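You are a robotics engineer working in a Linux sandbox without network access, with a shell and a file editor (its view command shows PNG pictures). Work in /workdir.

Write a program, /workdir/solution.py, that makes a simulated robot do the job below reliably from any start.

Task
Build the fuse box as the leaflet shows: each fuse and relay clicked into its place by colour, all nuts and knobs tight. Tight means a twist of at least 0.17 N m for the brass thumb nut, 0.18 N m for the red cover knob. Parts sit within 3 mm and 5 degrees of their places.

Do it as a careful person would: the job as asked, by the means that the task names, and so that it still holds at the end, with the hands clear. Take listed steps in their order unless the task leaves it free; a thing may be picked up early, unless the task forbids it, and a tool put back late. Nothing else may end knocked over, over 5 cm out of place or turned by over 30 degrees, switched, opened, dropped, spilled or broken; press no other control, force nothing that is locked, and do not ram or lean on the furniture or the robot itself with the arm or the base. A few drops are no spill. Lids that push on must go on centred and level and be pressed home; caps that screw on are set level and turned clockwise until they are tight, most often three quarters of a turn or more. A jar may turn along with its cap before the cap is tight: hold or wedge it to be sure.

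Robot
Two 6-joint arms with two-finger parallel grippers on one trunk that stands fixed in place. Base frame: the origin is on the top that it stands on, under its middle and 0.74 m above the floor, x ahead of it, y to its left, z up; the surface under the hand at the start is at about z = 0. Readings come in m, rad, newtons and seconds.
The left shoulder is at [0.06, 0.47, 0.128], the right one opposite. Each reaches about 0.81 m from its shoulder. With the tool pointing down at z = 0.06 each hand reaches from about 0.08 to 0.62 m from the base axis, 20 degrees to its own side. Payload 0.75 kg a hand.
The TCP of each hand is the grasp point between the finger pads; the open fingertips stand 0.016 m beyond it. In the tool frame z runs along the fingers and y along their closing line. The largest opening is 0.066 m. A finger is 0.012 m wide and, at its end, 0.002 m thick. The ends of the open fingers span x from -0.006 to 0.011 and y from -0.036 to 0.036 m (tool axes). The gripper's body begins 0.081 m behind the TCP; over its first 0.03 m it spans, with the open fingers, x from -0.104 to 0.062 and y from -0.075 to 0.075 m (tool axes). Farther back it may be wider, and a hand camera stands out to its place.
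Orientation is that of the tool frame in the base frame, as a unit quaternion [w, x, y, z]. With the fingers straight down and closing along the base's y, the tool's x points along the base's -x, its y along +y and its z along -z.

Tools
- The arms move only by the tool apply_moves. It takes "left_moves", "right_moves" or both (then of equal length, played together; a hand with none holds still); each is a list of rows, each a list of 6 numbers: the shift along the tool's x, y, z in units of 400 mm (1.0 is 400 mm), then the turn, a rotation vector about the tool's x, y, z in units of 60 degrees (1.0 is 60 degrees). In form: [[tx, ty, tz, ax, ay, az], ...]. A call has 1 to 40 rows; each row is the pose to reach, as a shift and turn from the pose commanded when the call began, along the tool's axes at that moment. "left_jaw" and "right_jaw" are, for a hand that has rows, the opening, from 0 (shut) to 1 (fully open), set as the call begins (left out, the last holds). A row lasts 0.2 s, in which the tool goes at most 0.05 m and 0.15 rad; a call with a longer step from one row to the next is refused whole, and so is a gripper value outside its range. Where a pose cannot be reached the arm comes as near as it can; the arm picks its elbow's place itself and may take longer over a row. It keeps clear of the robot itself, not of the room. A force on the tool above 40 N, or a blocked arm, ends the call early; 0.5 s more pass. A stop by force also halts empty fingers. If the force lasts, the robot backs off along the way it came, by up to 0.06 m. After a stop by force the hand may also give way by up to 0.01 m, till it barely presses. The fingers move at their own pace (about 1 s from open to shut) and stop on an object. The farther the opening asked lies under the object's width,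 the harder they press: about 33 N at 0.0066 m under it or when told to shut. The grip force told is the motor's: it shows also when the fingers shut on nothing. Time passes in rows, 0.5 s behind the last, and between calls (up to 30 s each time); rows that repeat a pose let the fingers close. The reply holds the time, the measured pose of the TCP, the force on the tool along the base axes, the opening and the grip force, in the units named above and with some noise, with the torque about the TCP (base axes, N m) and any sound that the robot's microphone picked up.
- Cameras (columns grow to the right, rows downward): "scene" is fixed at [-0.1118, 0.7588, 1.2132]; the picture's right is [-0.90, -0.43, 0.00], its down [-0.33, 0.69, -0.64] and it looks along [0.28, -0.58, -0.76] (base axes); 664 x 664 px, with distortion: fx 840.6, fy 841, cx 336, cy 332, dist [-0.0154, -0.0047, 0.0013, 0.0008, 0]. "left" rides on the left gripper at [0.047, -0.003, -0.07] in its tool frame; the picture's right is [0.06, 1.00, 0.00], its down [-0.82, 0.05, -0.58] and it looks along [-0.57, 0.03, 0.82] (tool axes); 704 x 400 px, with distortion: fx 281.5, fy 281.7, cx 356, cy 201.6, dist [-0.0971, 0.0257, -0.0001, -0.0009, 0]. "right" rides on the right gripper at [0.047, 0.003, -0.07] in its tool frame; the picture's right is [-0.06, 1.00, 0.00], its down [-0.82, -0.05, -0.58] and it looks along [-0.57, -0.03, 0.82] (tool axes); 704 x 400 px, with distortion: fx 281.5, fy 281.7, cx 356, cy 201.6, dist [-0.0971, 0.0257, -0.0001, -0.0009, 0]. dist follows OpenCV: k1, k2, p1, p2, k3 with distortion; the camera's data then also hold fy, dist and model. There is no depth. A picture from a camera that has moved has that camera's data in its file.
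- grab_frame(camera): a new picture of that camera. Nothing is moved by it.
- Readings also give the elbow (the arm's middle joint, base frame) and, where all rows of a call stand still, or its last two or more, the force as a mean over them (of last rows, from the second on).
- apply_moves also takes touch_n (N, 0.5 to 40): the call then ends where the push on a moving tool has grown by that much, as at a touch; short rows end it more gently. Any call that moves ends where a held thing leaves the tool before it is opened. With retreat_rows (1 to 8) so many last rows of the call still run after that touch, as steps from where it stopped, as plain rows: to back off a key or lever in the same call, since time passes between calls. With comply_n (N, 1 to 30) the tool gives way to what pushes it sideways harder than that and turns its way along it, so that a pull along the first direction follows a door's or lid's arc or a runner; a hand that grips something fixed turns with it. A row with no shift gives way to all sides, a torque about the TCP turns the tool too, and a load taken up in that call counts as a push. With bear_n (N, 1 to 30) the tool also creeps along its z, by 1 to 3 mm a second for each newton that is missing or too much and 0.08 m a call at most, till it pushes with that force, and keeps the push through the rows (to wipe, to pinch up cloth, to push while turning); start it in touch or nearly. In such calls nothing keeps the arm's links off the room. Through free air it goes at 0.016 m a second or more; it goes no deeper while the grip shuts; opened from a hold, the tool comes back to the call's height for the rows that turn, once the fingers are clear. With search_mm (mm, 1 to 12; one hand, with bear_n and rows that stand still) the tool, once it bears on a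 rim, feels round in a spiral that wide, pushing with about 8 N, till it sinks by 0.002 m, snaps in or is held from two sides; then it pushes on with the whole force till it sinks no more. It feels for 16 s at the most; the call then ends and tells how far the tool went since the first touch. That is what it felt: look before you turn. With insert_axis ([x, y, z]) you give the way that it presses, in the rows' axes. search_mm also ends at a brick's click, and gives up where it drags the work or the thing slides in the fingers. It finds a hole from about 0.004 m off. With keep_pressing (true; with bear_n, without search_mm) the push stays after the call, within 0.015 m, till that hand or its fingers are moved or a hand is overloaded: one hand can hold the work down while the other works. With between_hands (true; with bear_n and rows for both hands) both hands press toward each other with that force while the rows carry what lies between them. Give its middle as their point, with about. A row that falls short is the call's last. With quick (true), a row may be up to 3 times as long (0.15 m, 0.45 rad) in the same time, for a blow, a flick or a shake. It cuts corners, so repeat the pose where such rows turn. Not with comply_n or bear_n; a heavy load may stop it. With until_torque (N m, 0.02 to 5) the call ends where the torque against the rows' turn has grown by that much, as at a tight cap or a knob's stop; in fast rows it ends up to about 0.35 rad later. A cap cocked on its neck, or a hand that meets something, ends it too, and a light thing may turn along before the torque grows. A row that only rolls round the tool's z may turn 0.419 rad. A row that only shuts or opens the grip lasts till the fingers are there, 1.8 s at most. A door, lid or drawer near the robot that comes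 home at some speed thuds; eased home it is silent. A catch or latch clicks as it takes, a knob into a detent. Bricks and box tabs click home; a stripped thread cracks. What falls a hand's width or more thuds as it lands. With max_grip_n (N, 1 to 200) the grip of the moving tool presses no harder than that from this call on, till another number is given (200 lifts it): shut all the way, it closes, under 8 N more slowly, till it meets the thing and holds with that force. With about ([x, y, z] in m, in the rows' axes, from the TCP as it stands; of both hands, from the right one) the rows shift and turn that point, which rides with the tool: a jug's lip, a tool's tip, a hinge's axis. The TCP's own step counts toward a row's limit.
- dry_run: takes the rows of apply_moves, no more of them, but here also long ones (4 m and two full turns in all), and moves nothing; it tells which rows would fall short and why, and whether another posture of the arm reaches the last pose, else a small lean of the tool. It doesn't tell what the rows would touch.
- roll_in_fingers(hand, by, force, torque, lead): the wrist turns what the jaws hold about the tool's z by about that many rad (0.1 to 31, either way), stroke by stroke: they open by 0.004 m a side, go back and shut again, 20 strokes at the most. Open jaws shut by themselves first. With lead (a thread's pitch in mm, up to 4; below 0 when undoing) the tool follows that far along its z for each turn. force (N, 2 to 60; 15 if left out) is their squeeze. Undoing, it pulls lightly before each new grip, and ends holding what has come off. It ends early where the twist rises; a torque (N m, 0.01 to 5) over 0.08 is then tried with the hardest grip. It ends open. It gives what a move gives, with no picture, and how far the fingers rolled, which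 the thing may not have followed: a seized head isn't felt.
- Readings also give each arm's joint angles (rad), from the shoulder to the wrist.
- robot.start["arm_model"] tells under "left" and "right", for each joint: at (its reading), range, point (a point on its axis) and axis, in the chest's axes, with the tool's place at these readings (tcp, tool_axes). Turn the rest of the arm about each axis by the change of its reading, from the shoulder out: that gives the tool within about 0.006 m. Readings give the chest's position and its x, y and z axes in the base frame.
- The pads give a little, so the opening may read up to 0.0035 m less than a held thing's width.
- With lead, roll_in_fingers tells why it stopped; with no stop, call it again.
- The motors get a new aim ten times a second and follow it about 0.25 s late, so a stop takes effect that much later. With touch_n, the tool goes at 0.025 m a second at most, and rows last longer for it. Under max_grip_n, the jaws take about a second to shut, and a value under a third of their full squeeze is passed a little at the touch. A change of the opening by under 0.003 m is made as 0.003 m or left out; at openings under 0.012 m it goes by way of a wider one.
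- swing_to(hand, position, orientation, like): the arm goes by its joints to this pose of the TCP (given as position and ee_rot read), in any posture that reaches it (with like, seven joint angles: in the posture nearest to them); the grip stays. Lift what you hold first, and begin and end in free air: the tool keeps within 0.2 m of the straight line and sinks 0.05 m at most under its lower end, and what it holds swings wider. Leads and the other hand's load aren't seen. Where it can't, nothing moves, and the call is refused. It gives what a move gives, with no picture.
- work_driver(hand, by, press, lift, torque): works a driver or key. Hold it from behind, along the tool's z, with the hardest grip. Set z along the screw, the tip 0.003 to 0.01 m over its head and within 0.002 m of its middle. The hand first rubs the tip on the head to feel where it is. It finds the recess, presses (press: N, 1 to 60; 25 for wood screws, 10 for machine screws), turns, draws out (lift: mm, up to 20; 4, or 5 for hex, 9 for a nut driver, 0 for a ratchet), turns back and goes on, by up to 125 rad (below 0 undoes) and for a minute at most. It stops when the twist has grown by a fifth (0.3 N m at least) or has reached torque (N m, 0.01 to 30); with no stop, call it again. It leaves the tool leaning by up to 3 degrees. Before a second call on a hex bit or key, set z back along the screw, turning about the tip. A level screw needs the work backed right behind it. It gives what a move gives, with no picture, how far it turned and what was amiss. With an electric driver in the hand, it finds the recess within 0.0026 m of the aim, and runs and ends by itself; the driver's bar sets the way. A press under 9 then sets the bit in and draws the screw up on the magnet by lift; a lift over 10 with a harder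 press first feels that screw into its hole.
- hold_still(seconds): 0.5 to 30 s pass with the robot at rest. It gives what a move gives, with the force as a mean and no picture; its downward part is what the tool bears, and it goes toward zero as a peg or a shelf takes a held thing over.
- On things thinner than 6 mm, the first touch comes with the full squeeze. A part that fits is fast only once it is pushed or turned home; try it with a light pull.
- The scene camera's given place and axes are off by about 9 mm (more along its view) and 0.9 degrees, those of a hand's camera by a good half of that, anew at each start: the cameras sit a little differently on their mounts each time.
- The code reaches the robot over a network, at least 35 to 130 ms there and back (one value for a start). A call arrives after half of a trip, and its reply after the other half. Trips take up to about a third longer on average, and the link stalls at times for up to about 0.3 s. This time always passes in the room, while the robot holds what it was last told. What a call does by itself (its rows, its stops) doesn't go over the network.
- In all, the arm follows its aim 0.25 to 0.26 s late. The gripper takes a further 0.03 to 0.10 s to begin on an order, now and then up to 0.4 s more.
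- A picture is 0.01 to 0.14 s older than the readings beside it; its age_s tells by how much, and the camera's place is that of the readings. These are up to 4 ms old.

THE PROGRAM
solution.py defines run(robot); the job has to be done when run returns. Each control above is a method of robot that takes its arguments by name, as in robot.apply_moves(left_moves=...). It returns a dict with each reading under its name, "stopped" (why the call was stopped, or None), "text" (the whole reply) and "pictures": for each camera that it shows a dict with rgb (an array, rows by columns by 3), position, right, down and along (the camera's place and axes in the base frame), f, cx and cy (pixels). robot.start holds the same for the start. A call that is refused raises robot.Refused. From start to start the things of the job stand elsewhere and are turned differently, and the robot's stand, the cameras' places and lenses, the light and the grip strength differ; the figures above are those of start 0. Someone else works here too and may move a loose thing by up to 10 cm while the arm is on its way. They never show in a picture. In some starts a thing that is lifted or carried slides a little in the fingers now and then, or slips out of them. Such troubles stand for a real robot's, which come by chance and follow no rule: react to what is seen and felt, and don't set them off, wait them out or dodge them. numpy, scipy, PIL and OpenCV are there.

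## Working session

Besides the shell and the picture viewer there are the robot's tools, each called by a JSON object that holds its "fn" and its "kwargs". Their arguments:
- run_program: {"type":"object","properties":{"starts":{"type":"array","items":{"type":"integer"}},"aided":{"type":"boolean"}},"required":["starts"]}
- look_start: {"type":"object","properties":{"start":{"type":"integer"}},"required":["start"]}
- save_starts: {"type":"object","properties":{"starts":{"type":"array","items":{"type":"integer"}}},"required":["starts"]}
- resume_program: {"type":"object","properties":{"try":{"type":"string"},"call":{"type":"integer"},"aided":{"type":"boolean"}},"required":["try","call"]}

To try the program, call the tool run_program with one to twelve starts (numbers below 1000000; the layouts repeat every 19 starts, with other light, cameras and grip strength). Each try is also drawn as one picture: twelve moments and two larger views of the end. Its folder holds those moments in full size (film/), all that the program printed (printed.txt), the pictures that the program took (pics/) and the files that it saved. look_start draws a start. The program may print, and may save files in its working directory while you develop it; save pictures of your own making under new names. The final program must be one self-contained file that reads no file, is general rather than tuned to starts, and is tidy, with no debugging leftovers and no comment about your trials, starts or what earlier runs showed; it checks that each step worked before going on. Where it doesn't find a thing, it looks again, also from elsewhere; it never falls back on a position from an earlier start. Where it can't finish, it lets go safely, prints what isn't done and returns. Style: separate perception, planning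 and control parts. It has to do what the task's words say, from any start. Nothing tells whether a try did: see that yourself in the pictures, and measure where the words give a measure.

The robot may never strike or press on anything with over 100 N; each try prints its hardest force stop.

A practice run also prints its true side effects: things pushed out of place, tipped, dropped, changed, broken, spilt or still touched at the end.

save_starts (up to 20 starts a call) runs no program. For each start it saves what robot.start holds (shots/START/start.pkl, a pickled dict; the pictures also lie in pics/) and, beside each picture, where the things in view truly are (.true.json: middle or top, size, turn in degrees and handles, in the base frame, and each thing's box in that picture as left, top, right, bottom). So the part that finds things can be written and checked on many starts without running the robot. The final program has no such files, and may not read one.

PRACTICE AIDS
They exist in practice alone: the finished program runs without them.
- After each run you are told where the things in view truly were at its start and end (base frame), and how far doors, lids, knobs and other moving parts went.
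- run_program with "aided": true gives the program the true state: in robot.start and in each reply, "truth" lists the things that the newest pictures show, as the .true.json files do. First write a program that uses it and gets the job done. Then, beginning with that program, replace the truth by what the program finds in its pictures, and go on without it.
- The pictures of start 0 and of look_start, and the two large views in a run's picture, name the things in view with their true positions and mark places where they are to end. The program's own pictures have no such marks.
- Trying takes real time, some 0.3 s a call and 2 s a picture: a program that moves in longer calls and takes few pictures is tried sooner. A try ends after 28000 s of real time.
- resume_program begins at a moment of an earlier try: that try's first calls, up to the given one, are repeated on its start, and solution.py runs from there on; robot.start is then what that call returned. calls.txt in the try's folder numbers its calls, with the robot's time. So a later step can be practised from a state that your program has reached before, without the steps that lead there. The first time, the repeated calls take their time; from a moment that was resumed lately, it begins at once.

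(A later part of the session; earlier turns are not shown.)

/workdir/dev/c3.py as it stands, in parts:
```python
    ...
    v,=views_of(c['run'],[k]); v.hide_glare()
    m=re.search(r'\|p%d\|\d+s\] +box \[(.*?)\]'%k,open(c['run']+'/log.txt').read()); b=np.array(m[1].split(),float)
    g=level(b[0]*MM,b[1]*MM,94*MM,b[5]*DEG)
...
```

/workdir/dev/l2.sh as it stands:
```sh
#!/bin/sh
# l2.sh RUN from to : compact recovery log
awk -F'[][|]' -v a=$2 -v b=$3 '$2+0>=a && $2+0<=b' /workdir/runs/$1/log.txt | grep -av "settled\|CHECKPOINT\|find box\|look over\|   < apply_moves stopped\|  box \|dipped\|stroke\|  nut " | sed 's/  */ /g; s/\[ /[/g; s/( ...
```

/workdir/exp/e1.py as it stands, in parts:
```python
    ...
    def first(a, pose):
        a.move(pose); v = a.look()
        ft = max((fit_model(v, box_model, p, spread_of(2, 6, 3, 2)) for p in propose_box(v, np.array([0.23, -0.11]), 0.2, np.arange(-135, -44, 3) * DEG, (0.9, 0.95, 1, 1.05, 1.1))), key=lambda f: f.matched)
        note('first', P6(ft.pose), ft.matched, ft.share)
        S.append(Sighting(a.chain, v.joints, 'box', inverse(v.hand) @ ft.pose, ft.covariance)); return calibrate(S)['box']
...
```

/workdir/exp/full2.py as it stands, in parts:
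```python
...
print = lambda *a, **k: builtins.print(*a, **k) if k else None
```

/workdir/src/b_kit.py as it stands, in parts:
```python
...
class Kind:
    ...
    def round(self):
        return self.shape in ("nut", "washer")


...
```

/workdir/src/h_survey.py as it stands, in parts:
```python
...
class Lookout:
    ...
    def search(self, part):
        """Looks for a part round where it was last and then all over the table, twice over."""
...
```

```bash
cd /workdir; cat src/h_survey.py
```

```text
# ======================================================================================
# The job: looking round
# ======================================================================================

FULL_TURN = np.arange(0, 360, 3) * DEG
HALF_TURN = FULL_TURN[:60]
UNSURE_SCALES = 0.92, 0.96, 1, 1.04, 1.08  # while the camera's height is not yet known well
LANDMARKS = {"box": box_model, "rack": rack_model, "tray": tray_model, "cover": model_of(COVER)}


def find_landmark(view, name, scales=(1.0,)):
    """The best fit of a large thing anywhere below the camera."""
    middle, span = carry(view.hand, -0.04 * X) * [1, 1, 0], 0.24
    if name == "box":
        guesses = propose_box(view, middle, span, FULL_TURN, scales)
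    elif name == "cover":
        guesses = propose_cover(view, middle, span, HALF_TURN, scales)
    else:
        size = RACK_SIZE if name == "rack" else TRAY_SIZE
        guesses = [guess @ turn(Z, angle) for angle in (0, np.pi)
                   for guess in propose_plate(view, size, middle, span, HALF_TURN, scales)]
    return best_fit([view], LANDMARKS[name], guesses, spread_of(3, 6, 2.5, 2))


def find_fallen_cover(views, middle):
    """The best fit of the cover, which may lie askew on other things."""
    guesses = [guess @ turn(Y, tip * DEG) for view in views for tip in (-12, 0, 12)
               for guess in propose_cover(view, middle, 0.2, HALF_TURN, (1, 1.07, 1.14, 1.21))]
    rough = best_fit(views, LANDMARKS["cover"], guesses, spread_of(6, 8, 8, 3))
    return fit_model(views, LANDMARKS["cover"], rough.pose, spread_of(3, 4, 4, 2))


def is_sure(fit):
    return fit.share > 0.7 and fit.matched > 85


class Lookout:
    """Finds the things of the job with the hands' cameras and keeps the arms calibrated."""

    def __init__(self, bench, hands):
        self.bench, self.hands = bench, hands
        self.sightings, self.places, self.overviews = [], {}, []

    def find_camera(self, arm):
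        """Finds how a camera truly sits on its hand, from its fingers against several grounds."""
        views, home = [], self.hands.home(arm)
        for index in range(9):
            aside = shift(-0.015 * index, -0.04 * index * home[1, 3], -0.04)
            self.hands.travel(arm, aside @ home, WIDEST / (1 + index % 2))
            views.append(arm.look())
            mount = find_mount(views, arm.mount) if len(views) > 2 else None
            if mount is not None:
                note(arm.side, 'mount', untwist(inverse(arm.mount) @ mount) * 1000, origin(mount) * 1000)  #DEV
                arm.mount = mount
                return
        raise Setback(f"the {arm.side} camera does not show its fingers")

    def view_of(self, arm, point, heading, distance, lean=0.0):
        """Goes to where the camera sees a point, and takes a picture."""
        hand = viewpoint(arm, point, heading, distance, lean)
        load, solids = self.hands.load(arm), self.bench.solids(self.hands.part)
        while clearance(carry(hand, load), solids) < 6 * MM:
            hand = shift(z=10 * MM) @ hand
        with suppress(OutOfReach):
            self.hands.travel(arm, hand)
        return arm.look()

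    def record(self, arm, view, name, fit):
        """Adds a sighting of a large thing, calibrates the arms anew and updates all places."""
        pose = alike(fit.pose, yaw_of(self.bench.box)) if name in ("cover", "tray") else fit.pose
        doubt = spread_of(0.5, 3, 0.6, 0.3) if name == "tray" else spread_of(0.2, 0.2, 0.06, 0.06)
        self.sightings.append(Sighting(arm.chain, view.joints, name, inverse(view.hand) @ pose,
                                       fit.covariance + np.diag(doubt ** 2)))
        before, self.places = self.places, calibrate(self.sightings)
        for part in self.bench.parts:
            under = "cover" if part.kind is COVER else "rack"
            part.pose = self.places[under] @ inverse(before[under]) @ part.pose
        self.bench.fixtures = {key: self.places[key] for key in FIXTURES if key in self.places}
        note('sight', arm.side, name, P6(fit.pose), round(fit.matched), round(fit.share, 2), 'chi', calibrate.last.std().round(2))  #DEV

    def seek(self, arm, name, distances):
        """Looks over the arm's half of the table until the thing is seen."""
        side = np.sign(arm.chain.shoulder[1])
        for x, y in product((0.27, 0.37, 0.17), distances):
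            view = self.view_of(arm, np.array([x, side * y, 0]), -side * np.pi / 2, 0.29, 0.35)
            fit = find_landmark(view, name, UNSURE_SCALES)
            if is_sure(fit):
                return self.record(arm, view, name, fit)
            note('not seen', name, P6(fit.pose), round(fit.matched), round(fit.share, 2))  #DEV
        raise Setback(f"the {name} was not found")

    def circle_round(self, arm, name, stances):
        """Views a large thing from several sides, which also calibrates the arm."""
        views, side = [], np.sign(arm.chain.shoulder[1])
        for heading, lean, distance in stances:
            place = self.places[name]
            view = self.view_of(arm, origin(place), -side * heading * DEG, distance, lean * DEG)
            fit = fit_model([view], LANDMARKS[name], place, spread_of(4, 4, 1.5, 1.5))
            if not is_sure(fit):
                fit = find_landmark(view, name, UNSURE_SCALES)
            if is_sure(fit):
                self.record(arm, view, name, fit)
            else: note('missed', name, P6(fit.pose), round(fit.matched), round(fit.share, 2))  #DEV
            views.append(view)
        for view in views:
            arm.orient(view)
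        self.overviews += views
        return views

    def survey_right(self):
        """Finds the box and the rack, and which colour stands in each slot."""
        arm = self.hands.right
        self.find_camera(arm)
        self.seek(arm, "box", (0.13, 0.25, 0.02))
        self.circle_round(arm, "box", ((170, 10, 0.24), (90, 0, 0.22),
                                       (20, 25, 0.24), (-40, 0, 0.24)))
        self.seek(arm, "rack", (0.42, 0.3, 0.55))
        views = self.circle_round(arm, "rack", ((0, 20, 0.26), (-60, 10, 0.22), (90, 0, 0.2)))
        for family in (FUSES, RELAYS):
            kinds = [step.kind for step in STEPS if step.kind in family.values()]
            poses = slots_for(kinds[0], self.bench.rack)
            self.bench.parts += map(Part, sort_by_colour(views, poses, kinds), poses)
        note([p.kind.name for p in self.bench.parts])  #DEV

    def survey_left(self):
        """Finds the cover, the tray and the parts on it."""
        arm = self.hands.left
        self.find_camera(arm)
        self.circle_round(arm, "box", ((90, 10, 0.27), (130, 0, 0.23), (50, 0, 0.23)))
        self.seek(arm, "cover", (0.2, 0.32, 0.08))
        self.circle_round(arm, "cover", ((170, 15, 0.25), (-50, 0, 0.25)))
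        self.bench.parts.append(Part(COVER, self.places["cover"]))
        self.seek(arm, "tray", (0.2, 0.32, 0.08))
        views = self.circle_round(arm, "tray", ((-60, 0, 0.23), (0, 20, 0.25),
                                                (150, 10, 0.22), (90, 20, 0.21)))
        for kind, count in ((MAIN_FUSE, 1), (KNOB, 2), (NUT, 2), (WASHER, 2)):
            for pose in self.discover(views, kind, origin(self.bench.tray))[:count]:
                self.bench.parts.append(Part(kind, pose))
                note(kind.name, P6(pose))  #DEV

    def survey(self):
        """Finds all things of the job, and the leaflet that stands behind them."""
        self.survey_right()
        self.survey_left()
        stand, self.overviews = find_leaflet(self.overviews), []
        if stand is not None:
            note('leaflet', P6(stand))  #DEV
            self.hands.left.shunned = self.hands.right.shunned = TRUNK + [LEAFLET.moved(stand)]

    def discover(self, views, kind, middle, astray=None, least=25):
        """Poses of the parts of a kind near a point, other than the known ones; best first."""
        bench = self.bench
        solids = [solid for solid in bench.solids(astray) if solid.size is not PEG_SIZE]
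        solids += self.hands.right.shunned
        known = [solid for part in bench.parts if part is not astray and part.kind is not COVER
                 for solid in solids_of(part.kind, bench.pose_of(part))]

        def is_possible(point):
            return (np.hypot(*(point - middle)[:2]) < 0.16 and point[2] < 0.095
                    and clearance([point], known) > MM and clearance([point], solids) > -7 * MM)

        def merit(fit):
            slots = (alike(slot, yaw_of(fit.pose)) for slot in slots_for(kind, bench.rack))
            is_racked = any(steps_for(slot, fit.pose, 2.5 * MM, 4 * DEG) < 1 for slot in slots)
            odds = 1.3 if is_racked else plausibility(kind, fit.pose, solids)
            return fit.score * fit.share * odds

        fits = [fit for guesses in propose_parts(views, kind, middle, bench.floor_at, is_possible)
                for fit in fits_any_way_up(views, kind, guesses)]
        fits += [fit_at_rest(views, kind, fit.pose, bench.floor_at(carry(fit.pose, kind.middle)))
                 for fit in fits]
        if kind is WASHER:
            fits += [fit_model(views, model_of(kind), guess, spread_of(2, 0.6, 2, 6))
                     for guess in washers_at_pegs(bench.tray) if is_possible(origin(guess))]
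        found = []
        for fit in sorted(fits, key=merit, reverse=True):
            if (merit(fit) > least and is_possible(carry(fit.pose, kind.middle))
                    and has_its_colour(views, kind, fit.pose)):
                is_flipped = kind is WASHER and fit.pose[2, 2] < 0
                pose = fit.pose @ shift(z=kind.height) @ turn(X, np.pi) if is_flipped else fit.pose
                found.append(levelled(pose) if is_upright(pose, 7 * DEG) else pose)
                known.append(Solid(fit.pose @ shift(z=-3 * MM), kind.size + 6 * MM * Z, kind.round))
                note('   discovered', kind.name, carry(fit.pose, kind.middle) * 1000, fit.pose[2, :3], round(fit.matched), round(fit.share, 2), round(merit(fit)))  #DEV
        self.fits = [(merit(fit), fit) for fit in sorted(fits, key=merit, reverse=True)][:30]  #DEV
        return found

    def nearest_arm(self, point):
        return min(self.hands.arms, key=lambda arm: np.linalg.norm(point - arm.chain.shoulder))

    def check_table(self, arm, part):
        """Looks whether the cover has been moved, before another part is laid down near it."""
        covers = [cover for cover in self.bench.loose(COVER) if cover is not part]
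        for cover, swivel in product(covers, (60, 0, -60)):
            middle = origin(cover.pose)
            heading = arm.chain.bearing(middle) + swivel * DEG
            fit = find_landmark(self.view_of(arm, middle, heading, 0.29, 15 * DEG), "cover")
            note('  table', P6(fit.pose), round(apart(fit.pose, cover.pose) * 1000), round(fit.matched), round(fit.share, 2))  #DEV
            if is_sure(fit):
                cover.pose = levelled(fit.pose, 0)
                return

    def views_round(self, spot, swivels, distance, lean):
        arm = self.nearest_arm(spot)
        return [self.view_of(arm, spot, arm.chain.bearing(spot) + swivel * DEG, distance, lean)
                for swivel in swivels]

    def candidates(self, part, middle):
        """Poses of a missing part near a point, as they show from close by."""
        if part.kind is COVER:
            fit = find_fallen_cover(self.views_round(middle, (-50, 50), 0.275, 12 * DEG), middle)
            note('   cover?', P6(fit.pose), round(fit.matched), round(fit.share, 2))  #DEV
            if is_sure(fit):
                yield fit.pose
            return
        views = self.views_round(middle, (-100, 0, 100), 0.22, 10 * DEG)
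        for pose in self.discover(views, part.kind, middle, part, least=4)[:2]:
            spot = carry(pose, part.kind.middle)
            closer = self.views_round(spot, (110, 0, -110), 0.16, 0)
            yield from self.discover(closer, part.kind, spot, part)

    def search(self, part):
        """Looks for a part round where it was last and then all over the table, twice over."""
        for middle in 2 * search_spots(origin(part.pose), self.hands.right.shunned + PEDESTALS):
            with suppress(Setback):
                for pose in self.candidates(part, middle):
                    part.pose, part.astray, part.passed = pose, False, False
                    return
        raise Lost(f"the {part.kind.name} was not found")

    def locate(self, arm, part, grip):
        """Takes a close look at a loose part from near a grip, and updates its pose."""
        kind, heading, upright = part.kind, heading_of(grip), is_upright(part.pose, 6 * DEG)
        if upright:
            stances = [(heading, 0)]
            spread = spread_of(2, 0.4 if kind.shape in ("block", "washer") else 1.2, 0.3, 2)
        else:
            stances = [(heading + 60 * DEG, 0), (heading, 0.7 * lean_of(grip))]
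            spread = spread_of(2, 2, 3, 3)
        top, distance = carry(part.pose, kind.height * Z), 0.19 if kind is COVER else 0.135
        views = [self.view_of(arm, top, way, distance, lean + 10 * DEG) for way, lean in stances]
        guesses = [frame(offset) @ part.pose for offset in (np.zeros(3), *4 * MM * spokes(5))]
        fit = best_fit(views, model_of(kind, upright), guesses, spread)
        if kind is COVER:  # its long sides match as well when it has been moved along them
            guesses = [fit.pose @ shift(x * MM) for x in sorted(range(-102, 103, 6), key=abs)]
            rough = best_fit(views, model_of(kind), guesses, spread)
            fit = fit_model(views, model_of(kind), rough.pose, spread)
        note('locate', kind.name, P6(fit.pose), gap(part.pose, fit.pose)[:3] * 1000, round(fit.matched), round(fit.share, 2))  #DEV
        shows_faintly = kind.base or (kind.shape == "block" and upright)
        if fit.share < (0.3 if shows_faintly else 0.5) or fit.matched < 17:
            part.astray = True
            raise Setback(f"the {kind.name} is not where it was")
        part.pose = fit.pose

    def see_hold(self, view):
        """Updates how the held part sits in the fingers."""
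        kind = self.hands.part.kind
        if kind is COVER:
            view.hide_glare()
        fit = fit_held(view, kind, self.hands.hold)
        note('  hold', P6(inverse(view.hand @ self.hands.hold) @ fit.pose), round(fit.matched), round(fit.share, 2))  #DEV
        if fit.share < (0.2 if kind is WASHER else 0.35):  # bare metal mirrors the dark gripper
            self.hands.part.astray = True
            raise Setback("it does not show in the fingers")
        self.hands.hold = inverse(view.hand) @ fit.pose

    def assembly(self, view):
        """The model of the box as far as it is built, for one picture."""
        hands, to_box = self.hands, inverse(self.bench.box)
        mounted = [(part.kind, part.seat) for part in self.bench.parts if part.seat is not None]
        held = [(hands.part.kind, to_box @ view.hand @ hands.hold)] if hands.part else []
        if any(kind is COVER for kind, _ in mounted + held):
            view.hide_glare()
        return assembly_model(mounted, held)

    def see_box(self, view):
        """Updates the box's pose from a close picture; tells whether it showed."""
        fit = fit_model([view], self.assembly(view), levelled(self.bench.box, 0),
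                        spread_of(1.8, 0.5, 0.45, 0.6))
        note('  box', P6(fit.pose), P6(inverse(self.bench.box) @ fit.pose)[[0, 1, 5]], round(fit.matched), round(fit.share, 2))  #DEV
        if fit.share > 0.45 and fit.matched > 20:
            self.bench.fixtures["box"] = fit.pose
            return True
        return False

    def see_pillar(self, view):
        """Shifts the box's pose so that it is most exact at the post under the hand."""
        fit = fit_model([view], pillar_model, self.bench.box, spread_of(1.2, 0.01, 0.001, 0.001))
        note('  pillar', P6(inverse(self.bench.box) @ fit.pose)[:2], round(fit.share, 2))  #DEV
        if fit.share > 0.75:
            self.bench.fixtures["box"] = between(self.bench.box, fit.pose, 0.75)

    def find_box(self, arm):
        """Looks for the box from farther off."""
        middle = origin(self.bench.box)
        for swivel in (0, 50, -50):
            heading = arm.chain.bearing(middle) + swivel * DEG
            view = self.view_of(arm, middle, heading, 0.29, 15 * DEG)
            guesses = [self.bench.box, *propose_box(view, middle, 0.15, FULL_TURN, [1.0])]
            fit = best_fit([view], self.assembly(view), guesses, spread_of(4, 1, 0.4, 2))
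            note('  find box', P6(fit.pose), round(fit.matched), round(fit.share, 2))  #DEV
            if fit.share > 0.45 and fit.score > 45:
                self.bench.fixtures["box"] = fit.pose
                return
        raise Setback("the box was not found")

    def see_on_box(self, arm, kind, seats):
        """Near which of these poses in the box's frame a part shows best; None if it does not."""
        best, view, spread = Fit(None), arm.look(), spread_of(0.6, 1, 1, 1)
        for swivel in (60, -120, None):
            if not self.see_box(view):
                self.find_box(arm)
            poses = [self.bench.box @ seat for seat in seats]
            fits = [fit_model([view], model_of(kind), pose, spread) for pose in poses]
            fit = max(fits, key=lambda fit: fit.share + 0.12 * (fit is fits[0]))
            note('  seated?', kind.name, P6(inverse(self.bench.box @ seats[0]) @ fit.pose), round(fit.matched), [round(f.share, 2) for f in fits])  #DEV
            if fit.share > max(best.share, 0.5):
                best = replace(fit, pose=inverse(self.bench.box) @ fit.pose)
            if best.share > 0.68 or swivel is None:
                return best.pose
            heading = heading_of(arm.pose) + swivel * DEG
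            view = self.view_of(arm, origin(poses[0]), heading, 0.16 + kind.span)
```

```bash
cd /workdir; cat dev/pp.py | head -40; cd dev; python3 pp.py 3 0.75 0,0,704,400 030_start243:76,77,78,80,82,84,104,107,113; grep -n "def hang_ups" -A14 ../src/g_planning.py
```

```text
# pp.py cols scale x0,y0,x1,y1 run:k,k  (k-th picture taken, from 1)
import sys,glob,cv2,numpy as np
cols,scale=int(sys.argv[1]),float(sys.argv[2]); x0,y0,x1,y1=map(int,sys.argv[3].split(',')); L=[]
for a in sys.argv[4:]:
    r,ks=a.split(':'); P=sorted(glob.glob(f'/workdir/runs/{r}/pics/*.png'),key=lambda n:int(n.split('/')[-1].split('_')[0]))[3:]
    for k in map(int,ks.split(',')):
        p=cv2.imread(P[k-1 if k>0 else k])[y0:y1,x0:x1]; p=(255*(p/255)**.7).astype(np.uint8); p=cv2.resize(p,None,fx=scale,fy=scale,interpolation=cv2.INTER_CUBIC)
        cv2.putText(p,f"{r.split('start')[-1]}:{k}",(5,20),0,.6,(0,255,255),2); L.append(p)
while len(L)%cols: L.append(L[0]*0)
cv2.imwrite('/workdir/tmp/a.png',np.vstack([np.hstack(L[i:i+cols]) for i in range(0,len(L),cols)]))
501:def hang_ups(step):
502-    """Poses, from its seat, of a part that is caught on the tip of a stud or post."""
503-    poses = [shift(z=step.entry), shift(z=step.entry / 2)]
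504-    if step.kind.span:
505-        holes = shift(z=LID_SIZE[2] if step.kind is COVER else STRAP_FOOT)
506-        tip = step.entry / 2 / step.kind.span
507-        poses += [poses[1] @ holes @ turn(Y, side * tip) @ inverse(holes) for side in (-1, 1)]
508-    return poses
509-
510-
511-def stroke_range(arm):
512-    """Between which angles the wrist can roll from where it is, clear of the trunk."""
513-    points, ends = gripper_points(WIDEST), []
514-    for sense, limit in zip((-1, 1), arm.chain.limits[5]):
515-        by = 0.0
```

View /workdir/tmp/a.png

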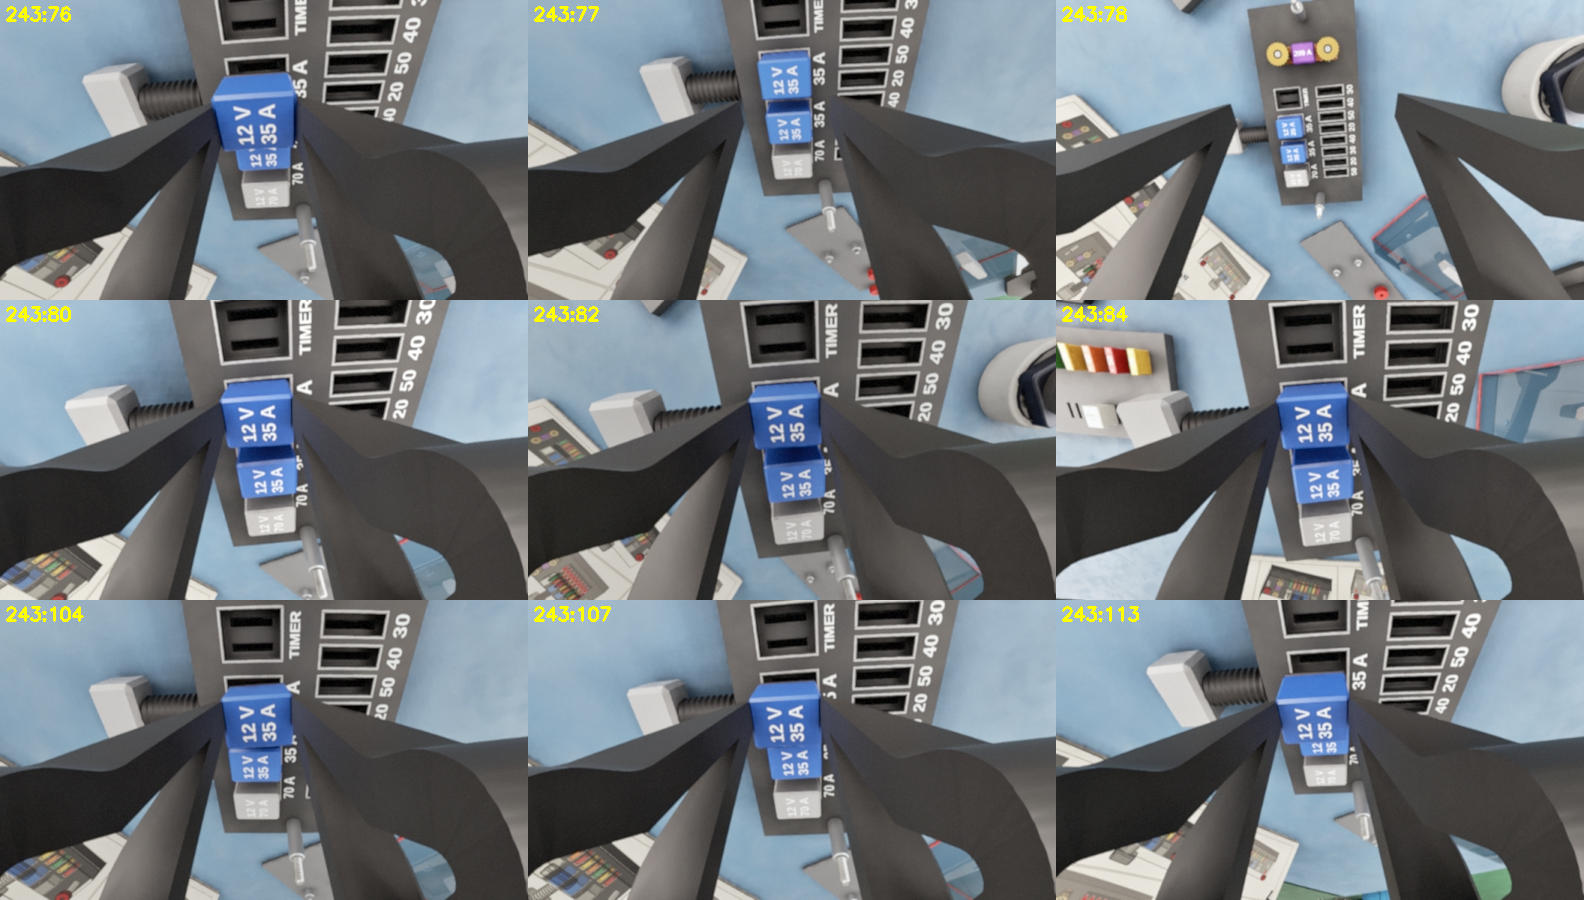

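```bash
cd /workdir; grep -n "entry" src/b_kit.py src/g_*.py; sed -n '/^class Step/,$p' src/b_kit.py; dev/l2.sh 030_start251 690 860 | grep -v "^$" | cut -c1-120 | head -60
```

```text
src/b_kit.py:142:    entry: float  # the height over the seat at which the part meets its slots, stud or post
src/b_kit.py:162:    return [Step(kind, number, np.r_[place, height * MM], entry * MM, facings)
src/b_kit.py:163:            for number, (kind, place, height, entry, facings) in enumerate(rows, 1)]
src/g_planning.py:503:    poses = [shift(z=step.entry), shift(z=step.entry / 2)]
src/g_planning.py:506:        tip = step.entry / 2 / step.kind.span
class Step:
    """One part's way into the box, in the box's frame."""
    kind: Kind
    number: int
    seat: np.ndarray
    entry: float  # the height over the seat at which the part meets its slots, stud or post
    facings: tuple  # the hand's possible headings in degrees, best first

    def __str__(self):
        return f"part {self.number} ({self.kind.name})"


def leaflet():
    """The steps in the leaflet's order; relays and fuses go along the box's x."""
    relays = [RELAYS[colour] for colour in ("grey", "blue", "blue", "white")]
    fuses = [FUSES[colour] for colour in
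             ("red", "yellow", "green", "orange", "yellow", "red", "orange", "green")]
    rows = [(MAIN_FUSE, np.mean(STUDS, 0), 32.6, 17.4, (90, -90)),
            *((WASHER, stud, 39.2, 15.8, (90, -90)) for stud in STUDS),
            *((NUT, stud, 41.6, 13.4, (180, 90)) for stud in STUDS),
            *((kind, socket, 24.5, 11, (180,))
              for kind, socket in zip(relays + fuses, RELAY_SOCKETS + FUSE_SOCKETS)),
            (COVER, (0, 0), 30, 17, (0, 180)),
            (KNOB, POSTS[0], 65, 14, (0, 45, 80)),
            (KNOB, POSTS[1], 65, 14, (180, 135, 100))]
    return [Step(kind, number, np.r_[place, height * MM], entry * MM, facings)
            for number, (kind, place, height, entry, facings) in enumerate(rows, 1)]


STEPS = leaflet()


[695|p91|1356s] miss [-0.1 1.5 9.3 0.1 -0. 0.1] [0.0, -3.8, 13]
[707|p91|1373s] miss [-0.4 -0.1 9. 0.1 -0.2 0.2] [0.8, 1.2, 15]
[719|p91|1390s] miss [-0.5 -0.4 9.3 0.1 -0.2 0.1] [-0.8, 0.6, 13]
[730|p91|1406s] miss [2.3 0.2 9.8 -0.1 -0.3 -0.3] [0.9, 1.1, 10]
[734|p91|1412s] miss [1.6 0.8 10 -0.2 -0.3 -0.1] [0.4, 3.9, 10]
[746|p91|1430s] miss [0.9 -0.4 9.6 0.1 -0.2 -0.1] [-0.3, 2.5, 11]
[746|p91|1430s] SETBACK part 15 (red fuse) it does not go in
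[752|p93|1442s] hold [0.1 -0. -0.2 -0. 0. 0.1] 43 0.74
[757|p93|1450s] miss [2.6 -1.7 14 -0.3 -0.8 -0.1] [-0.5, -0.6, 18]
[757|p93|1450s] SETBACK part 15 (red fuse) it does not go in
[763|p95|1461s] hold [-0.7 0.1 0.1 0. 1.3 0.1] 43 0.74
[771|p95|1473s] miss [3.5 -1. 13 -0.3 -0.9 -0.1] [0.9, 0.7, 19]
[776|p95|1480s] miss [-0.5 -0.1 9.3 -0. -0.1 0.2] [0.2, 1.2, 8.9]
[783|p95|1490s] miss [0.1 0.1 8.3 -0. -0.1 0.1] [-0.8, -2.6, 10]
[784|p96|1490s] hold [-0.7 0. -0.1 0. 3. 0. ] 46 0.79
[796|p96|1508s] miss [-0.4 0. 9.2 -0.1 -0.2 0.1] [-0.2, 2.2, 9.0]
[804|p96|1520s] miss [0.8 -1.2 13 -0.1 -0.3 -0.2] [-0.5, -1.4, 16]
[809|p96|1528s] miss [1.2 -1.5 12 -0.3 -0.4 0.2] [-0.4, 0.3, 16]
[817|p96|1539s] miss [0.9 -1.3 12 -0.3 -0.5 0.3] [0.6, 2.5, 13]
[821|p96|1545s] miss [0.7 0.5 11 -0.1 -0.3 -0.1] [-0.3, 1.9, 13]
[827|p96|1554s] miss [1.4 -0.1 11 -0.2 -0.3 0.1] [-1.2, -2.9, 14]
[837|p96|1568s] miss [1.1 -0.9 11 -0.2 -0.2 0. ] [-0.6, 1.0, 15]
[841|p96|1574s] miss [2.1 1. 10 0. -0.3 0. ] [-0.4, 0.1, 14]
[841|p96|1574s] SETBACK part 15 (red fuse) it does not go in
[847|p98|1586s] slid? [-2.8 0.4 -1.1 0. 14 -0.1] 53 0.91 0.56
[847|p98|1586s] hold [-2.8 0.4 -1.1 0. 14 -0.1] 53 0.91
[854|p98|1602s] in [-0.7 0. 7. -0.1 0.2 0.4] [0.6, 2.5, 9.1]
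[855|p98|1604s] press 23 [0.9, 3.4, 16] [0.32 -0.82 4.3 ]
[856|p98|1606s] < apply_moves None {'heard': 'snap'}
[856|p98|1606s] press 29 [0.2, 3.4, 19] [0.44 -1.25 -0.48]
[860|p98|1612s] STEP part 16 (orange fuse) right 0.0 180
```

```bash
cd /workdir; cat src/g_zhands.py; sed -n '/^class Arm/,$p' src/f_control.py
```

```text
# ======================================================================================
# The job: handling
# ======================================================================================


def pinched(kind, in_tool):
    """The pose in the tool's frame that a part takes between the shut fingers."""
    pitch = np.arctan2(in_tool[0, 2], in_tool[2, 2])
    crosswise = not kind.round and abs(in_tool[1, 0]) > 0.7
    return frame(origin(in_tool) * [1, 0, 1]) @ turn(Y, pitch) @ turn(Z, crosswise * np.pi / 2)


class Hands:
    """The two arms, of which one at a time works in the middle, and the part that it holds."""

    def __init__(self, robot, bench):
        self.arms = self.left, self.right = Arm(robot, "left"), Arm(robot, "right")
        self.bench, self.working = bench, None
        self.part = self.hold = None  # the held part and its pose in the tool's frame

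    def home(self, arm):
        return hand_pose(arm.chain.shoulder * [1, 0.94, 0] + [0.31, 0, 0.2], 0, 0.35)

    def begin(self):
        """Takes both hands to their own sides."""
        for arm in sorted(self.arms, key=lambda arm: abs(arm.reading[1, 3])):
            arm.swing(arm.chain.solve(shift(z=0.03) @ self.home(arm)))

    def park(self):
        if self.working:
            self.travel(self.working, self.home(self.working))
            self.working = None

    def load(self, arm, opening=WIDEST):
        """Points on a hand and on the part that it holds, in the tool's frame."""
        if not self.part:
            return gripper_points(max(opening, arm.opening))
        return np.vstack([gripper_points(arm.opening), points_of(self.part.kind, self.hold)])

    def travel(self, arm, goal, opening=WIDEST):
        """Takes a hand to the goal above everything on the way; an empty one opens so far."""
        if self.working is not arm:
            self.park()
        self.working = arm
        berth = FOOT_ZONE + 0.11 if self.part else 0.0  # what falls by a pedestal is out of reach
        way = route(arm, goal, self.load(arm, opening), self.bench.solids(self.part), berth)
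        arm.move(*way, opening=None if self.part else opening)

    @property
    def held_pose(self):
        return self.working.pose @ self.hold

    def hand_for(self, pose):
        """The hand's pose that puts the held part there."""
        return pose @ inverse(self.hold)

    def correct_depth(self, rise):
        """Takes the held part to be so much higher, on the camera's same line of sight."""
        sight = origin(self.hold) - origin(self.working.mount)
        self.hold = frame(sight * rise / (self.working.pose[2, :3] @ sight)) @ self.hold

    def grasp(self, arm, part, grip, opening):
        """Goes down on a part, shuts the fingers, and lifts it if they hold it."""
        kind = part.kind
        room = room_for(grip, opening, self.bench.solids(part))
        note('  room', round(room * 1000, 1))  #DEV
        if room < (MM if part.missed else -2.5 * MM):
            raise OutOfReach("the fingers have no room round it")
        self.travel(arm, shift(z=kind.grip_depth + 12 * MM) @ grip, opening)
        arm.dip(grip, tip_for(kind), 2 * MM if kind is WASHER else 0, within=0.8 * MM)
        lying = part.pose
        if kind is WASHER and lying[2, 3] < self.bench.floor_at(origin(lying)) + 3 * MM:
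            arm.sink(FINGERTIP, lying[2, 3] - 8 * MM)
            arm.move(shift(z=arm.pose[2, 3] - grip[2, 3] - MM) @ grip, push=3)
            lying = levelled(lying, carry(arm.pose, FINGERTIP)[2])
        arm.shut(LIGHT_SQUEEZE if kind is WASHER else FULL_SQUEEZE)
        note('  grasp', kind.name, 'tips', (carry(arm.pose, tip_for(kind)) - carry(grip, tip_for(kind))) * 1000, 'w', arm.opening, arm.reply[arm.side + '_grip_force'])  #DEV
        part.missed = not arm.holds(kind)
        if part.missed:
            arm.open_to(opening)
            part.astray = True
            raise Setback(f"the fingers missed the {kind.name}")
        self.part, self.hold = part, pinched(kind, inverse(arm.pose) @ lying)
        arm.move(shift(z=18 * MM) @ arm.pose, speed=0.04)

    def draw_out(self, part):
        """Slides a part out of a corner with the fingertips pressing lightly on it."""
        arm, solids = nearest_first(self.arms, part)[0], self.bench.solids(part)
        way = way_out(arm, part, solids)
        part.astray, part.missed = True, False
        part.draws.append(unit(way))
        start = drawing_hand(arm, part, way, solids)
        note('  DRAW', arm.side, way * 1000, round(heading_of(start) / DEG), round(lean_of(start) / DEG))  #DEV
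        self.travel(arm, shift(z=15 * MM) @ start, 12 * MM if part.kind.round else 5 * MM)
        arm.settle(shift(z=5 * MM) @ start, FINGERTIP, MM, 2 * MM)
        arm.move(shift(z=-1.5 * MM) @ start, speed=0.02)
        pressing = shift(z=arm.pose[2, 3] - start[2, 3] - 2.5 * MM) @ start
        note('  touched', gap(start, arm.pose)[:3] * 1000, arm.reply[arm.side + '_contact_force'])  #DEV
        arm.move(pressing, frame(way) @ pressing, speed=0.02)

    def straighten(self):
        """Turns the held fuse upright between the fingers."""
        arm, part = self.working, self.part
        hands, upright = straightening(arm, self.hold, self.bench.rack, self.bench.solids(part))
        self.travel(arm, shift(z=10 * MM) @ hands[0])
        part.pose = self.held_pose
        arm.dip(hands[0], PINCH, 0, within=MM)
        arm.shut(SLACK_SQUEEZE)
        arm.look()  #DEV
        arm.move(*hands[1:], speed=0.015)
        note('  straightened', P6(upright), round(slant_of(self.hold) / DEG), gap(hands[-1], arm.pose)[:3] * 1000, arm.reply[arm.side + '_contact_force'], arm.reply[arm.side + '_grip_force']); arm.look()  #DEV
        arm.shut()
        self.hold = inverse(hands[-1]) @ upright
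        arm.move(frame((origin(hands[0]) - origin(hands[1])) + 15 * MM * Z) @ hands[-1], speed=0.04)

    def set_down(self, hand):
        """Lays the held part on the table."""
        arm, part = self.working, self.part
        self.travel(arm, shift(z=15 * MM) @ hand)
        arm.move(hand, speed=0.04)
        note('  laid', part.kind.name, P6(self.held_pose), 'lean', round(lean_of(hand) / DEG), arm.reply[arm.side + '_contact_force'])  #DEV
        self.let_go()
        part.pose = levelled(part.pose, 0)
        self.withdraw()

    def put_back(self):
        self.set_down(self.hand_for(self.part.pose))

    def let_go(self, seat=None):
        part, self.part = self.part, None
        part.pose, part.seat = self.held_pose, seat
        self.working.open_to(self.working.opening + 9 * MM)

    def withdraw(self):
        """Lifts the hand and what it holds straight up over everything, or as high as it can."""
        arm, start = self.working, self.working.pose
        body = solids_of(self.part.kind, self.hold)[0].points() if self.part else []
        rise = max(POST_SIZE[2] + 8 * MM - carry(start, [FINGERTIP, *body])[:, 2].min(), 0)
        for share in even_shares(5)[::-1]:
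            with suppress(OutOfReach):
                arm.move(shift(z=share * (rise + 5 * MM)) @ start, speed=0.1)
                break
        arm.steady()

    def notice_loss(self):
        """If the held part has slipped out, notes it as lying a little way back."""
        if self.part and not self.working.holds(self.part.kind):
            share = min(1.0, 0.04 / (apart(self.held_pose, self.part.pose) + MM))
            self.part.pose = levelled(between(self.held_pose, self.part.pose, share), 0)
            self.part.astray = True
            self.part = None


class Arm:
    """Moves one arm in true coordinates and takes pictures with its camera."""

    def __init__(self, robot, side):
        start = robot.start
        chest = frame(start["chest position"], np.transpose(start["chest axes"]))
        self.robot, self.side = robot, side
        self.chain = Chain(start["arm_model"][side], chest)
        self.shunned = TRUNK + [FAR_SIDE]  # what is too tall to pass over
        self.clicks = 0
        self.read(start)
        self.commanded = self.reading
        self.mount = inverse(self.reading) @ View(start["pictures"][side]).pose

    def read(self, reply):
        self.reply = reply  #DEV
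        self.reading = reading_of(reply, self.side)
        angles = np.array(reply[self.side + "_joint angles"])[self.chain.used]
        self.joints = self.chain.refined(angles, self.reading)
        self.opening = reply[self.side + "_width"]
        self.clicks += any(sound in str(reply.get("heard")) for sound in ("snap", "click"))

    @property
    def pose(self):
        return self.chain.truly(self.joints)[0]

    @property
    def rolled(self):
        return self.chain.sense * self.joints[5]

    def look(self):
        view = View(self.robot.grab_frame(camera=self.side)["pictures"][self.side])
        view.joints, view.opening = self.joints, self.opening
        self.orient(view)
        keep(self, view)  #DEV
        return view

    def orient(self, view):
        """Sets a picture's pose by the present calibration."""
        view.hand = self.chain.truly(view.joints)[0]
        view.pose = view.hand @ self.mount
        hide_fingers(view)

    def swing(self, joints):
        """Goes to these joint readings through free air; the commanded pose is known after it."""
        aim = self.chain.forward(joints - self.chain.lag(joints)[0])[0]
        x, y, z, w = Rotation.from_matrix(aim[:3, :3]).as_quat().tolist()
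        posture = np.zeros(7)
        posture[self.chain.used] = joints
        self.read(self.robot.swing_to(hand=self.side, position=origin(aim).tolist(),
                                      orientation=[w, x, y, z], like=posture.tolist()))
        self.commanded = aim

    def steady(self):
        """Commands the pose where the arm rests; stops and long series of calls blur it."""
        with suppress(self.robot.Refused):
            self.swing(self.joints)

    def play(self, rows, opening=None, **options):
        """One call with shifts and turns from the commanded pose; gives why it stopped, if so."""
        options[self.side + "_moves"] = (np.array(rows) / ROW_UNITS).tolist()
        if opening is not None:
            options[self.side + "_jaw"] = float(np.clip(opening / WIDEST, 0, 1))
        reply = self.robot.apply_moves(**options)
        self.read(reply)
        self.commanded = self.commanded @ twist(rows[-1])
        fell_short = "out of reach" in reply["text"]
        if reply["stopped"] or fell_short:
            self.commanded = self.reading
            self.steady()
        if fell_short:
            note('   SHORT', reply['text'].split('arm can:')[1][:110].split('\n')[0], self.joints)  #DEV
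            raise OutOfReach("the arm fell short")
        return reply["stopped"]

    def send(self, aims, opening=None):
        """Commands these poses one after another, in as many rows and calls as it takes."""
        rows = [self.commanded]
        for aim in aims:
            start, count = rows[-1], int(steps_for(rows[-1], aim, *ROW_LIMITS)) + 1
            rows += [between(start, aim, share) for share in even_shares(count)]
        for first in range(1, len(rows), ROWS_PER_CALL):
            stop = self.play([untwist(inverse(self.commanded) @ row)
                              for row in rows[first:first + ROWS_PER_CALL]], opening)
            if stop:
                raise Setback(stop)

    def track(self, goals, speed):
        """Joint readings along straight lines through the goals, easing off at the end."""
        poses = [self.pose]
        for goal in goals:
            start = poses[-1]
            count = int(max(steps_for(start, goal, speed * ROW_TIME, 0.13),
                            abs(self.chain.swivel(start, goal)) / 0.13) + 0.999)
            poses += [self.chain.between(start, goal, share) for share in even_shares(count)]
        poses = poses[:-1] or poses
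        poses += [between(poses[-1], goals[-1], share) for share in (0.6, 0.9, 1)]
        path = [self.joints]
        for pose in poses[1:]:
            path.append(self.chain.solve(pose, path[-1]))
            if path[-1] is None:
                raise OutOfReach("it is out of the arm's reach")
        return path

    def move(self, *goals, speed=0.18, opening=None, push=0.0):
        """Follows straight lines, aiming ahead of sag and friction; ends pushing down so hard."""
        path, aims, sense = self.track(goals, speed), [], np.zeros(6)
        for index, joints in enumerate(path[1:]):
            sag, friction = self.chain.lag(joints)
            sense = np.clip(sense + (joints - path[index]) / 0.0008, -1, 1)
            aims.append(joints - sag + friction * sense)
        if push:
            strain = self.chain.strain(joints, -push * Z)
            strain += friction * np.clip(strain / 0.002, -1, 1)
            aims += [joints - sag + strain * share for share in (0.5, 0.7, 0.85, 1, 1)]
        else:
            aims += [aims[-1], aims[-1], joints - sag]
        self.send([self.chain.forward(aim)[0] for aim in aims], opening)
        moved(self, path, sense, goals[-1], push)  #DEV

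    def nudge(self, change):
        """Turns some joints a little while friction holds the others."""
        sag, friction = self.chain.lag(self.joints)
        before = self.joints  #DEV
        rest = self.joints + change - sag
        aims = [rest + friction * np.sign(change)] * 3 + [rest]
        self.send([self.chain.forward(aim)[0] for aim in aims])
        nudged(self, before, change)  #DEV

    def slopes(self, point):
        """How a point that rides with the tool moves and swivels with each joint."""
        pose, jacobian = self.chain.truly(self.joints)
        by_turning = np.cross(jacobian[3:].T, pose[:3, :3] @ point).T
        return np.vstack([jacobian[:3] + by_turning, jacobian[5]])

    def settle(self, goal, point, within, height_within=0.8 * MM):
        """Brings a point that rides with the tool exactly to where it is at the goal."""
        self.steady()
        if steps_for(self.pose, goal, 5 * MM, 1.3 * DEG) > 1:
            self.move(goal, speed=0.05)
        for _ in range(8):
            miss = np.r_[carry(goal, point) - carry(self.pose, point), gap(self.pose, goal)[5]]
            slopes = self.slopes(point)
            used = [0 if abs(unit(slopes[:3, 0]) @ miss[:3]) > 1.3 * MM else 3, 1, 4, 5]
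            wanted = np.linalg.solve(slopes[:, used], miss)
            levers = np.r_[np.linalg.norm(slopes[:3, used[:3]], axis=0), 0.07]
            needed = abs(wanted) * levers > [within, height_within, within, within]
            if not needed.any():
                break
            change, before = np.zeros(6), self.joints
            change[used] = wanted * needed
            self.nudge(change)
            if abs(self.joints - before)[2] > 0.006:  # the elbow was to stay
                note('    runaway', (self.joints - before) * 1000)  #DEV
                self.steady()
            else:
                self.chain.learn(change, self.joints - before)
        note('    settled', _, (carry(self.pose, point) - carry(goal, point)) * 1000, self.chain.extra_lag.ravel() * 1000)  #DEV

    def lower(self, point, by):
        """Lowers a riding point by the shoulder alone; gives how far it sank."""
        before = carry(self.pose, point)[2]
        self.nudge(-np.eye(6)[1] * by / self.slopes(point)[2, 1])
        return before - carry(self.pose, point)[2]

    def dip(self, goal, point, below, within, above=3.5 * MM):
        """Lowers a riding point exactly through its place at the goal."""
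        slope = self.slopes(point)[:3, 1]
        self.settle(frame(slope / slope[2] * above) @ goal, point, within, 0.4 * above)
        self.lower(point, (carry(self.pose, point) - carry(goal, point))[2] + below)

    def sink(self, point, height):
        """Lowers a riding point in gentle steps; tells whether it got down to the height."""
        for _ in range(5):
            if carry(self.pose, point)[2] < height or self.lower(point, 3.5 * MM) < MM:
                break
        return carry(self.pose, point)[2] < height

    def roll(self, angle, speed, **options):
        """Turns the wrist alone; gives how far it went and whether a twist stopped it."""
        count, before = min(int(abs(angle) / speed / ROW_TIME) + 1, ROWS_PER_CALL), self.rolled
        stop = self.play(np.outer(angle * even_shares(count), np.eye(6)[5]), **options)
        return self.rolled - before, "torque" in str(stop)

    def open_to(self, opening):
        self.send([self.commanded] * 2, opening)

    def shut(self, squeeze=FULL_SQUEEZE):
        self.play(np.zeros((2, 6)), 0, max_grip_n=squeeze)

    def holds(self, kind):
        return abs(self.opening + MM - kind.size[:2]).min() < 3.5 * MM
```

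```bash
cd /workdir; for r in 023 028 030; do grep -aH "seated? .*\(relay\|[dwne] fuse\)" runs/${r}_start*/log.txt | grep -av "main fuse" | sed 's/runs\///; s/\/log.txt//; s/  */ /g' | cut -c1-150; done | head -50
python3 - <<'E'
import glob,re,collections
cnt=collections.Counter(); H=[]; first=[]
for f in sorted(glob.glob('/workdir/runs/0[23][380]_start*/log.txt')):
    if not re.search(r'/0(23|28|30)_',f): continue
    cur=None;n=0;hs=[]
    for l in open(f,errors='ignore'):
        m=re.search(r'STEP part (\d+)',l)
        if m: cur=int(m[1]); n=0; hs=[]
        if cur and 6<=cur<=17:
            m=re.search(r' (miss|in) \[([^\]]*)\]',l)
            if m:
                v=list(map(float,m[2].split()))
                if m[1]=='miss': n+=1; hs.append(v[2])
                else:
                    cnt[n]+=1
                    if n: print(f.split('/')[3],cur,[round(h,1) for h in hs[:14]],'->',v[2])
                    else: first.append(v[2])
print(sorted(cnt.items()))
import numpy as np
print(np.histogram(first,bins=np.arange(2,9,.5)))
E
```

```text
023_start130:[519|p79|1056s] seated? white relay [-0.1 0.6 0.4 -0.5 -0. -0.1] 35 [0.56, 0.63, 0.48]
023_start130:[521|p80|1060s] seated? white relay [-0.5 0.7 1.2 -0.5 0.1 0.1] 49 [0.69, 0.42, 0.72]
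028_start213:[459|p77|1003s] seated? blue relay [-1.1 0.2 4.6 -0.4 -1.4 -0. ] 44 [0.38, 0.65, 0.7]
030_start243:[471|p77|960s] seated? blue relay [-1.9 0.8 10.4 -0.8 -0.7 -0. ] 45 [0.57, 0.71, 0.68]
030_start249:[646|p94|1321s] seated? orange fuse [ 0.6 0.7 0.4 -0.5 -0.6 -0. ] 50 [0.86, 0.5, 0.78]
023_start130 9 [10.9, 10.9] -> 5.6
023_start132 9 [8.1, 8.2] -> 6.7
023_start132 11 [8.1] -> 7.4
023_start135 7 [10.8] -> 6.1
023_start136 7 [11.3] -> 6.8
023_start136 8 [11.3] -> 6.6
023_start137 7 [11.7] -> 7.2
023_start138 8 [11.2] -> 6.3
023_start139 15 [8.5, 12.4, 12.4] -> 7.9
028_start212 6 [11.6] -> 6.9
028_start215 6 [11.5, 11.5] -> 7.0
028_start215 7 [11.9] -> 6.7
028_start217 6 [11.5] -> 6.4
028_start217 9 [11.3] -> 7.5
028_start222 6 [11.3] -> 6.5
030_start240 7 [11.3, 11.1] -> 6.2
030_start240 16 [8.7, 13.1, 8.4] -> 8.0
030_start243 8 [12.7, 12.5, 12.5, 13.3, 13.5, 13.1, 13.0, 12.8, 12.8, 12.6, 12.6, 8.6, 8.9, 9.3] -> 8.0
030_start243 15 [11.7] -> 5.7
030_start245 6 [11.2] -> 6.0
030_start245 9 [11.1, 11.3, 11.2, 11.5, 11.6, 11.6, 11.4] -> 6.3
030_start246 6 [8.0] -> 7.9
030_start251 15 [10.4, 10.2, 10.4, 9.3, 9.3, 9.3, 9.0, 9.3, 9.8, 10.0, 9.6, 14.1, 13.7, 9.3] -> 7.0
[(0, 392), (1, 14), (2, 4), (3, 2), (7, 1), (20, 1), (23, 1)]
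(array([  0,   0,   0,   0,   0,   8,  31, 119, 117,  64,  39,  13,   1]), array([2. , 2.5, 3. , 3.5, 4. , 4.5, 5. , 5.5, 6. , 6.5, 7. , 7.5, 8. ,
       8.5]))
```

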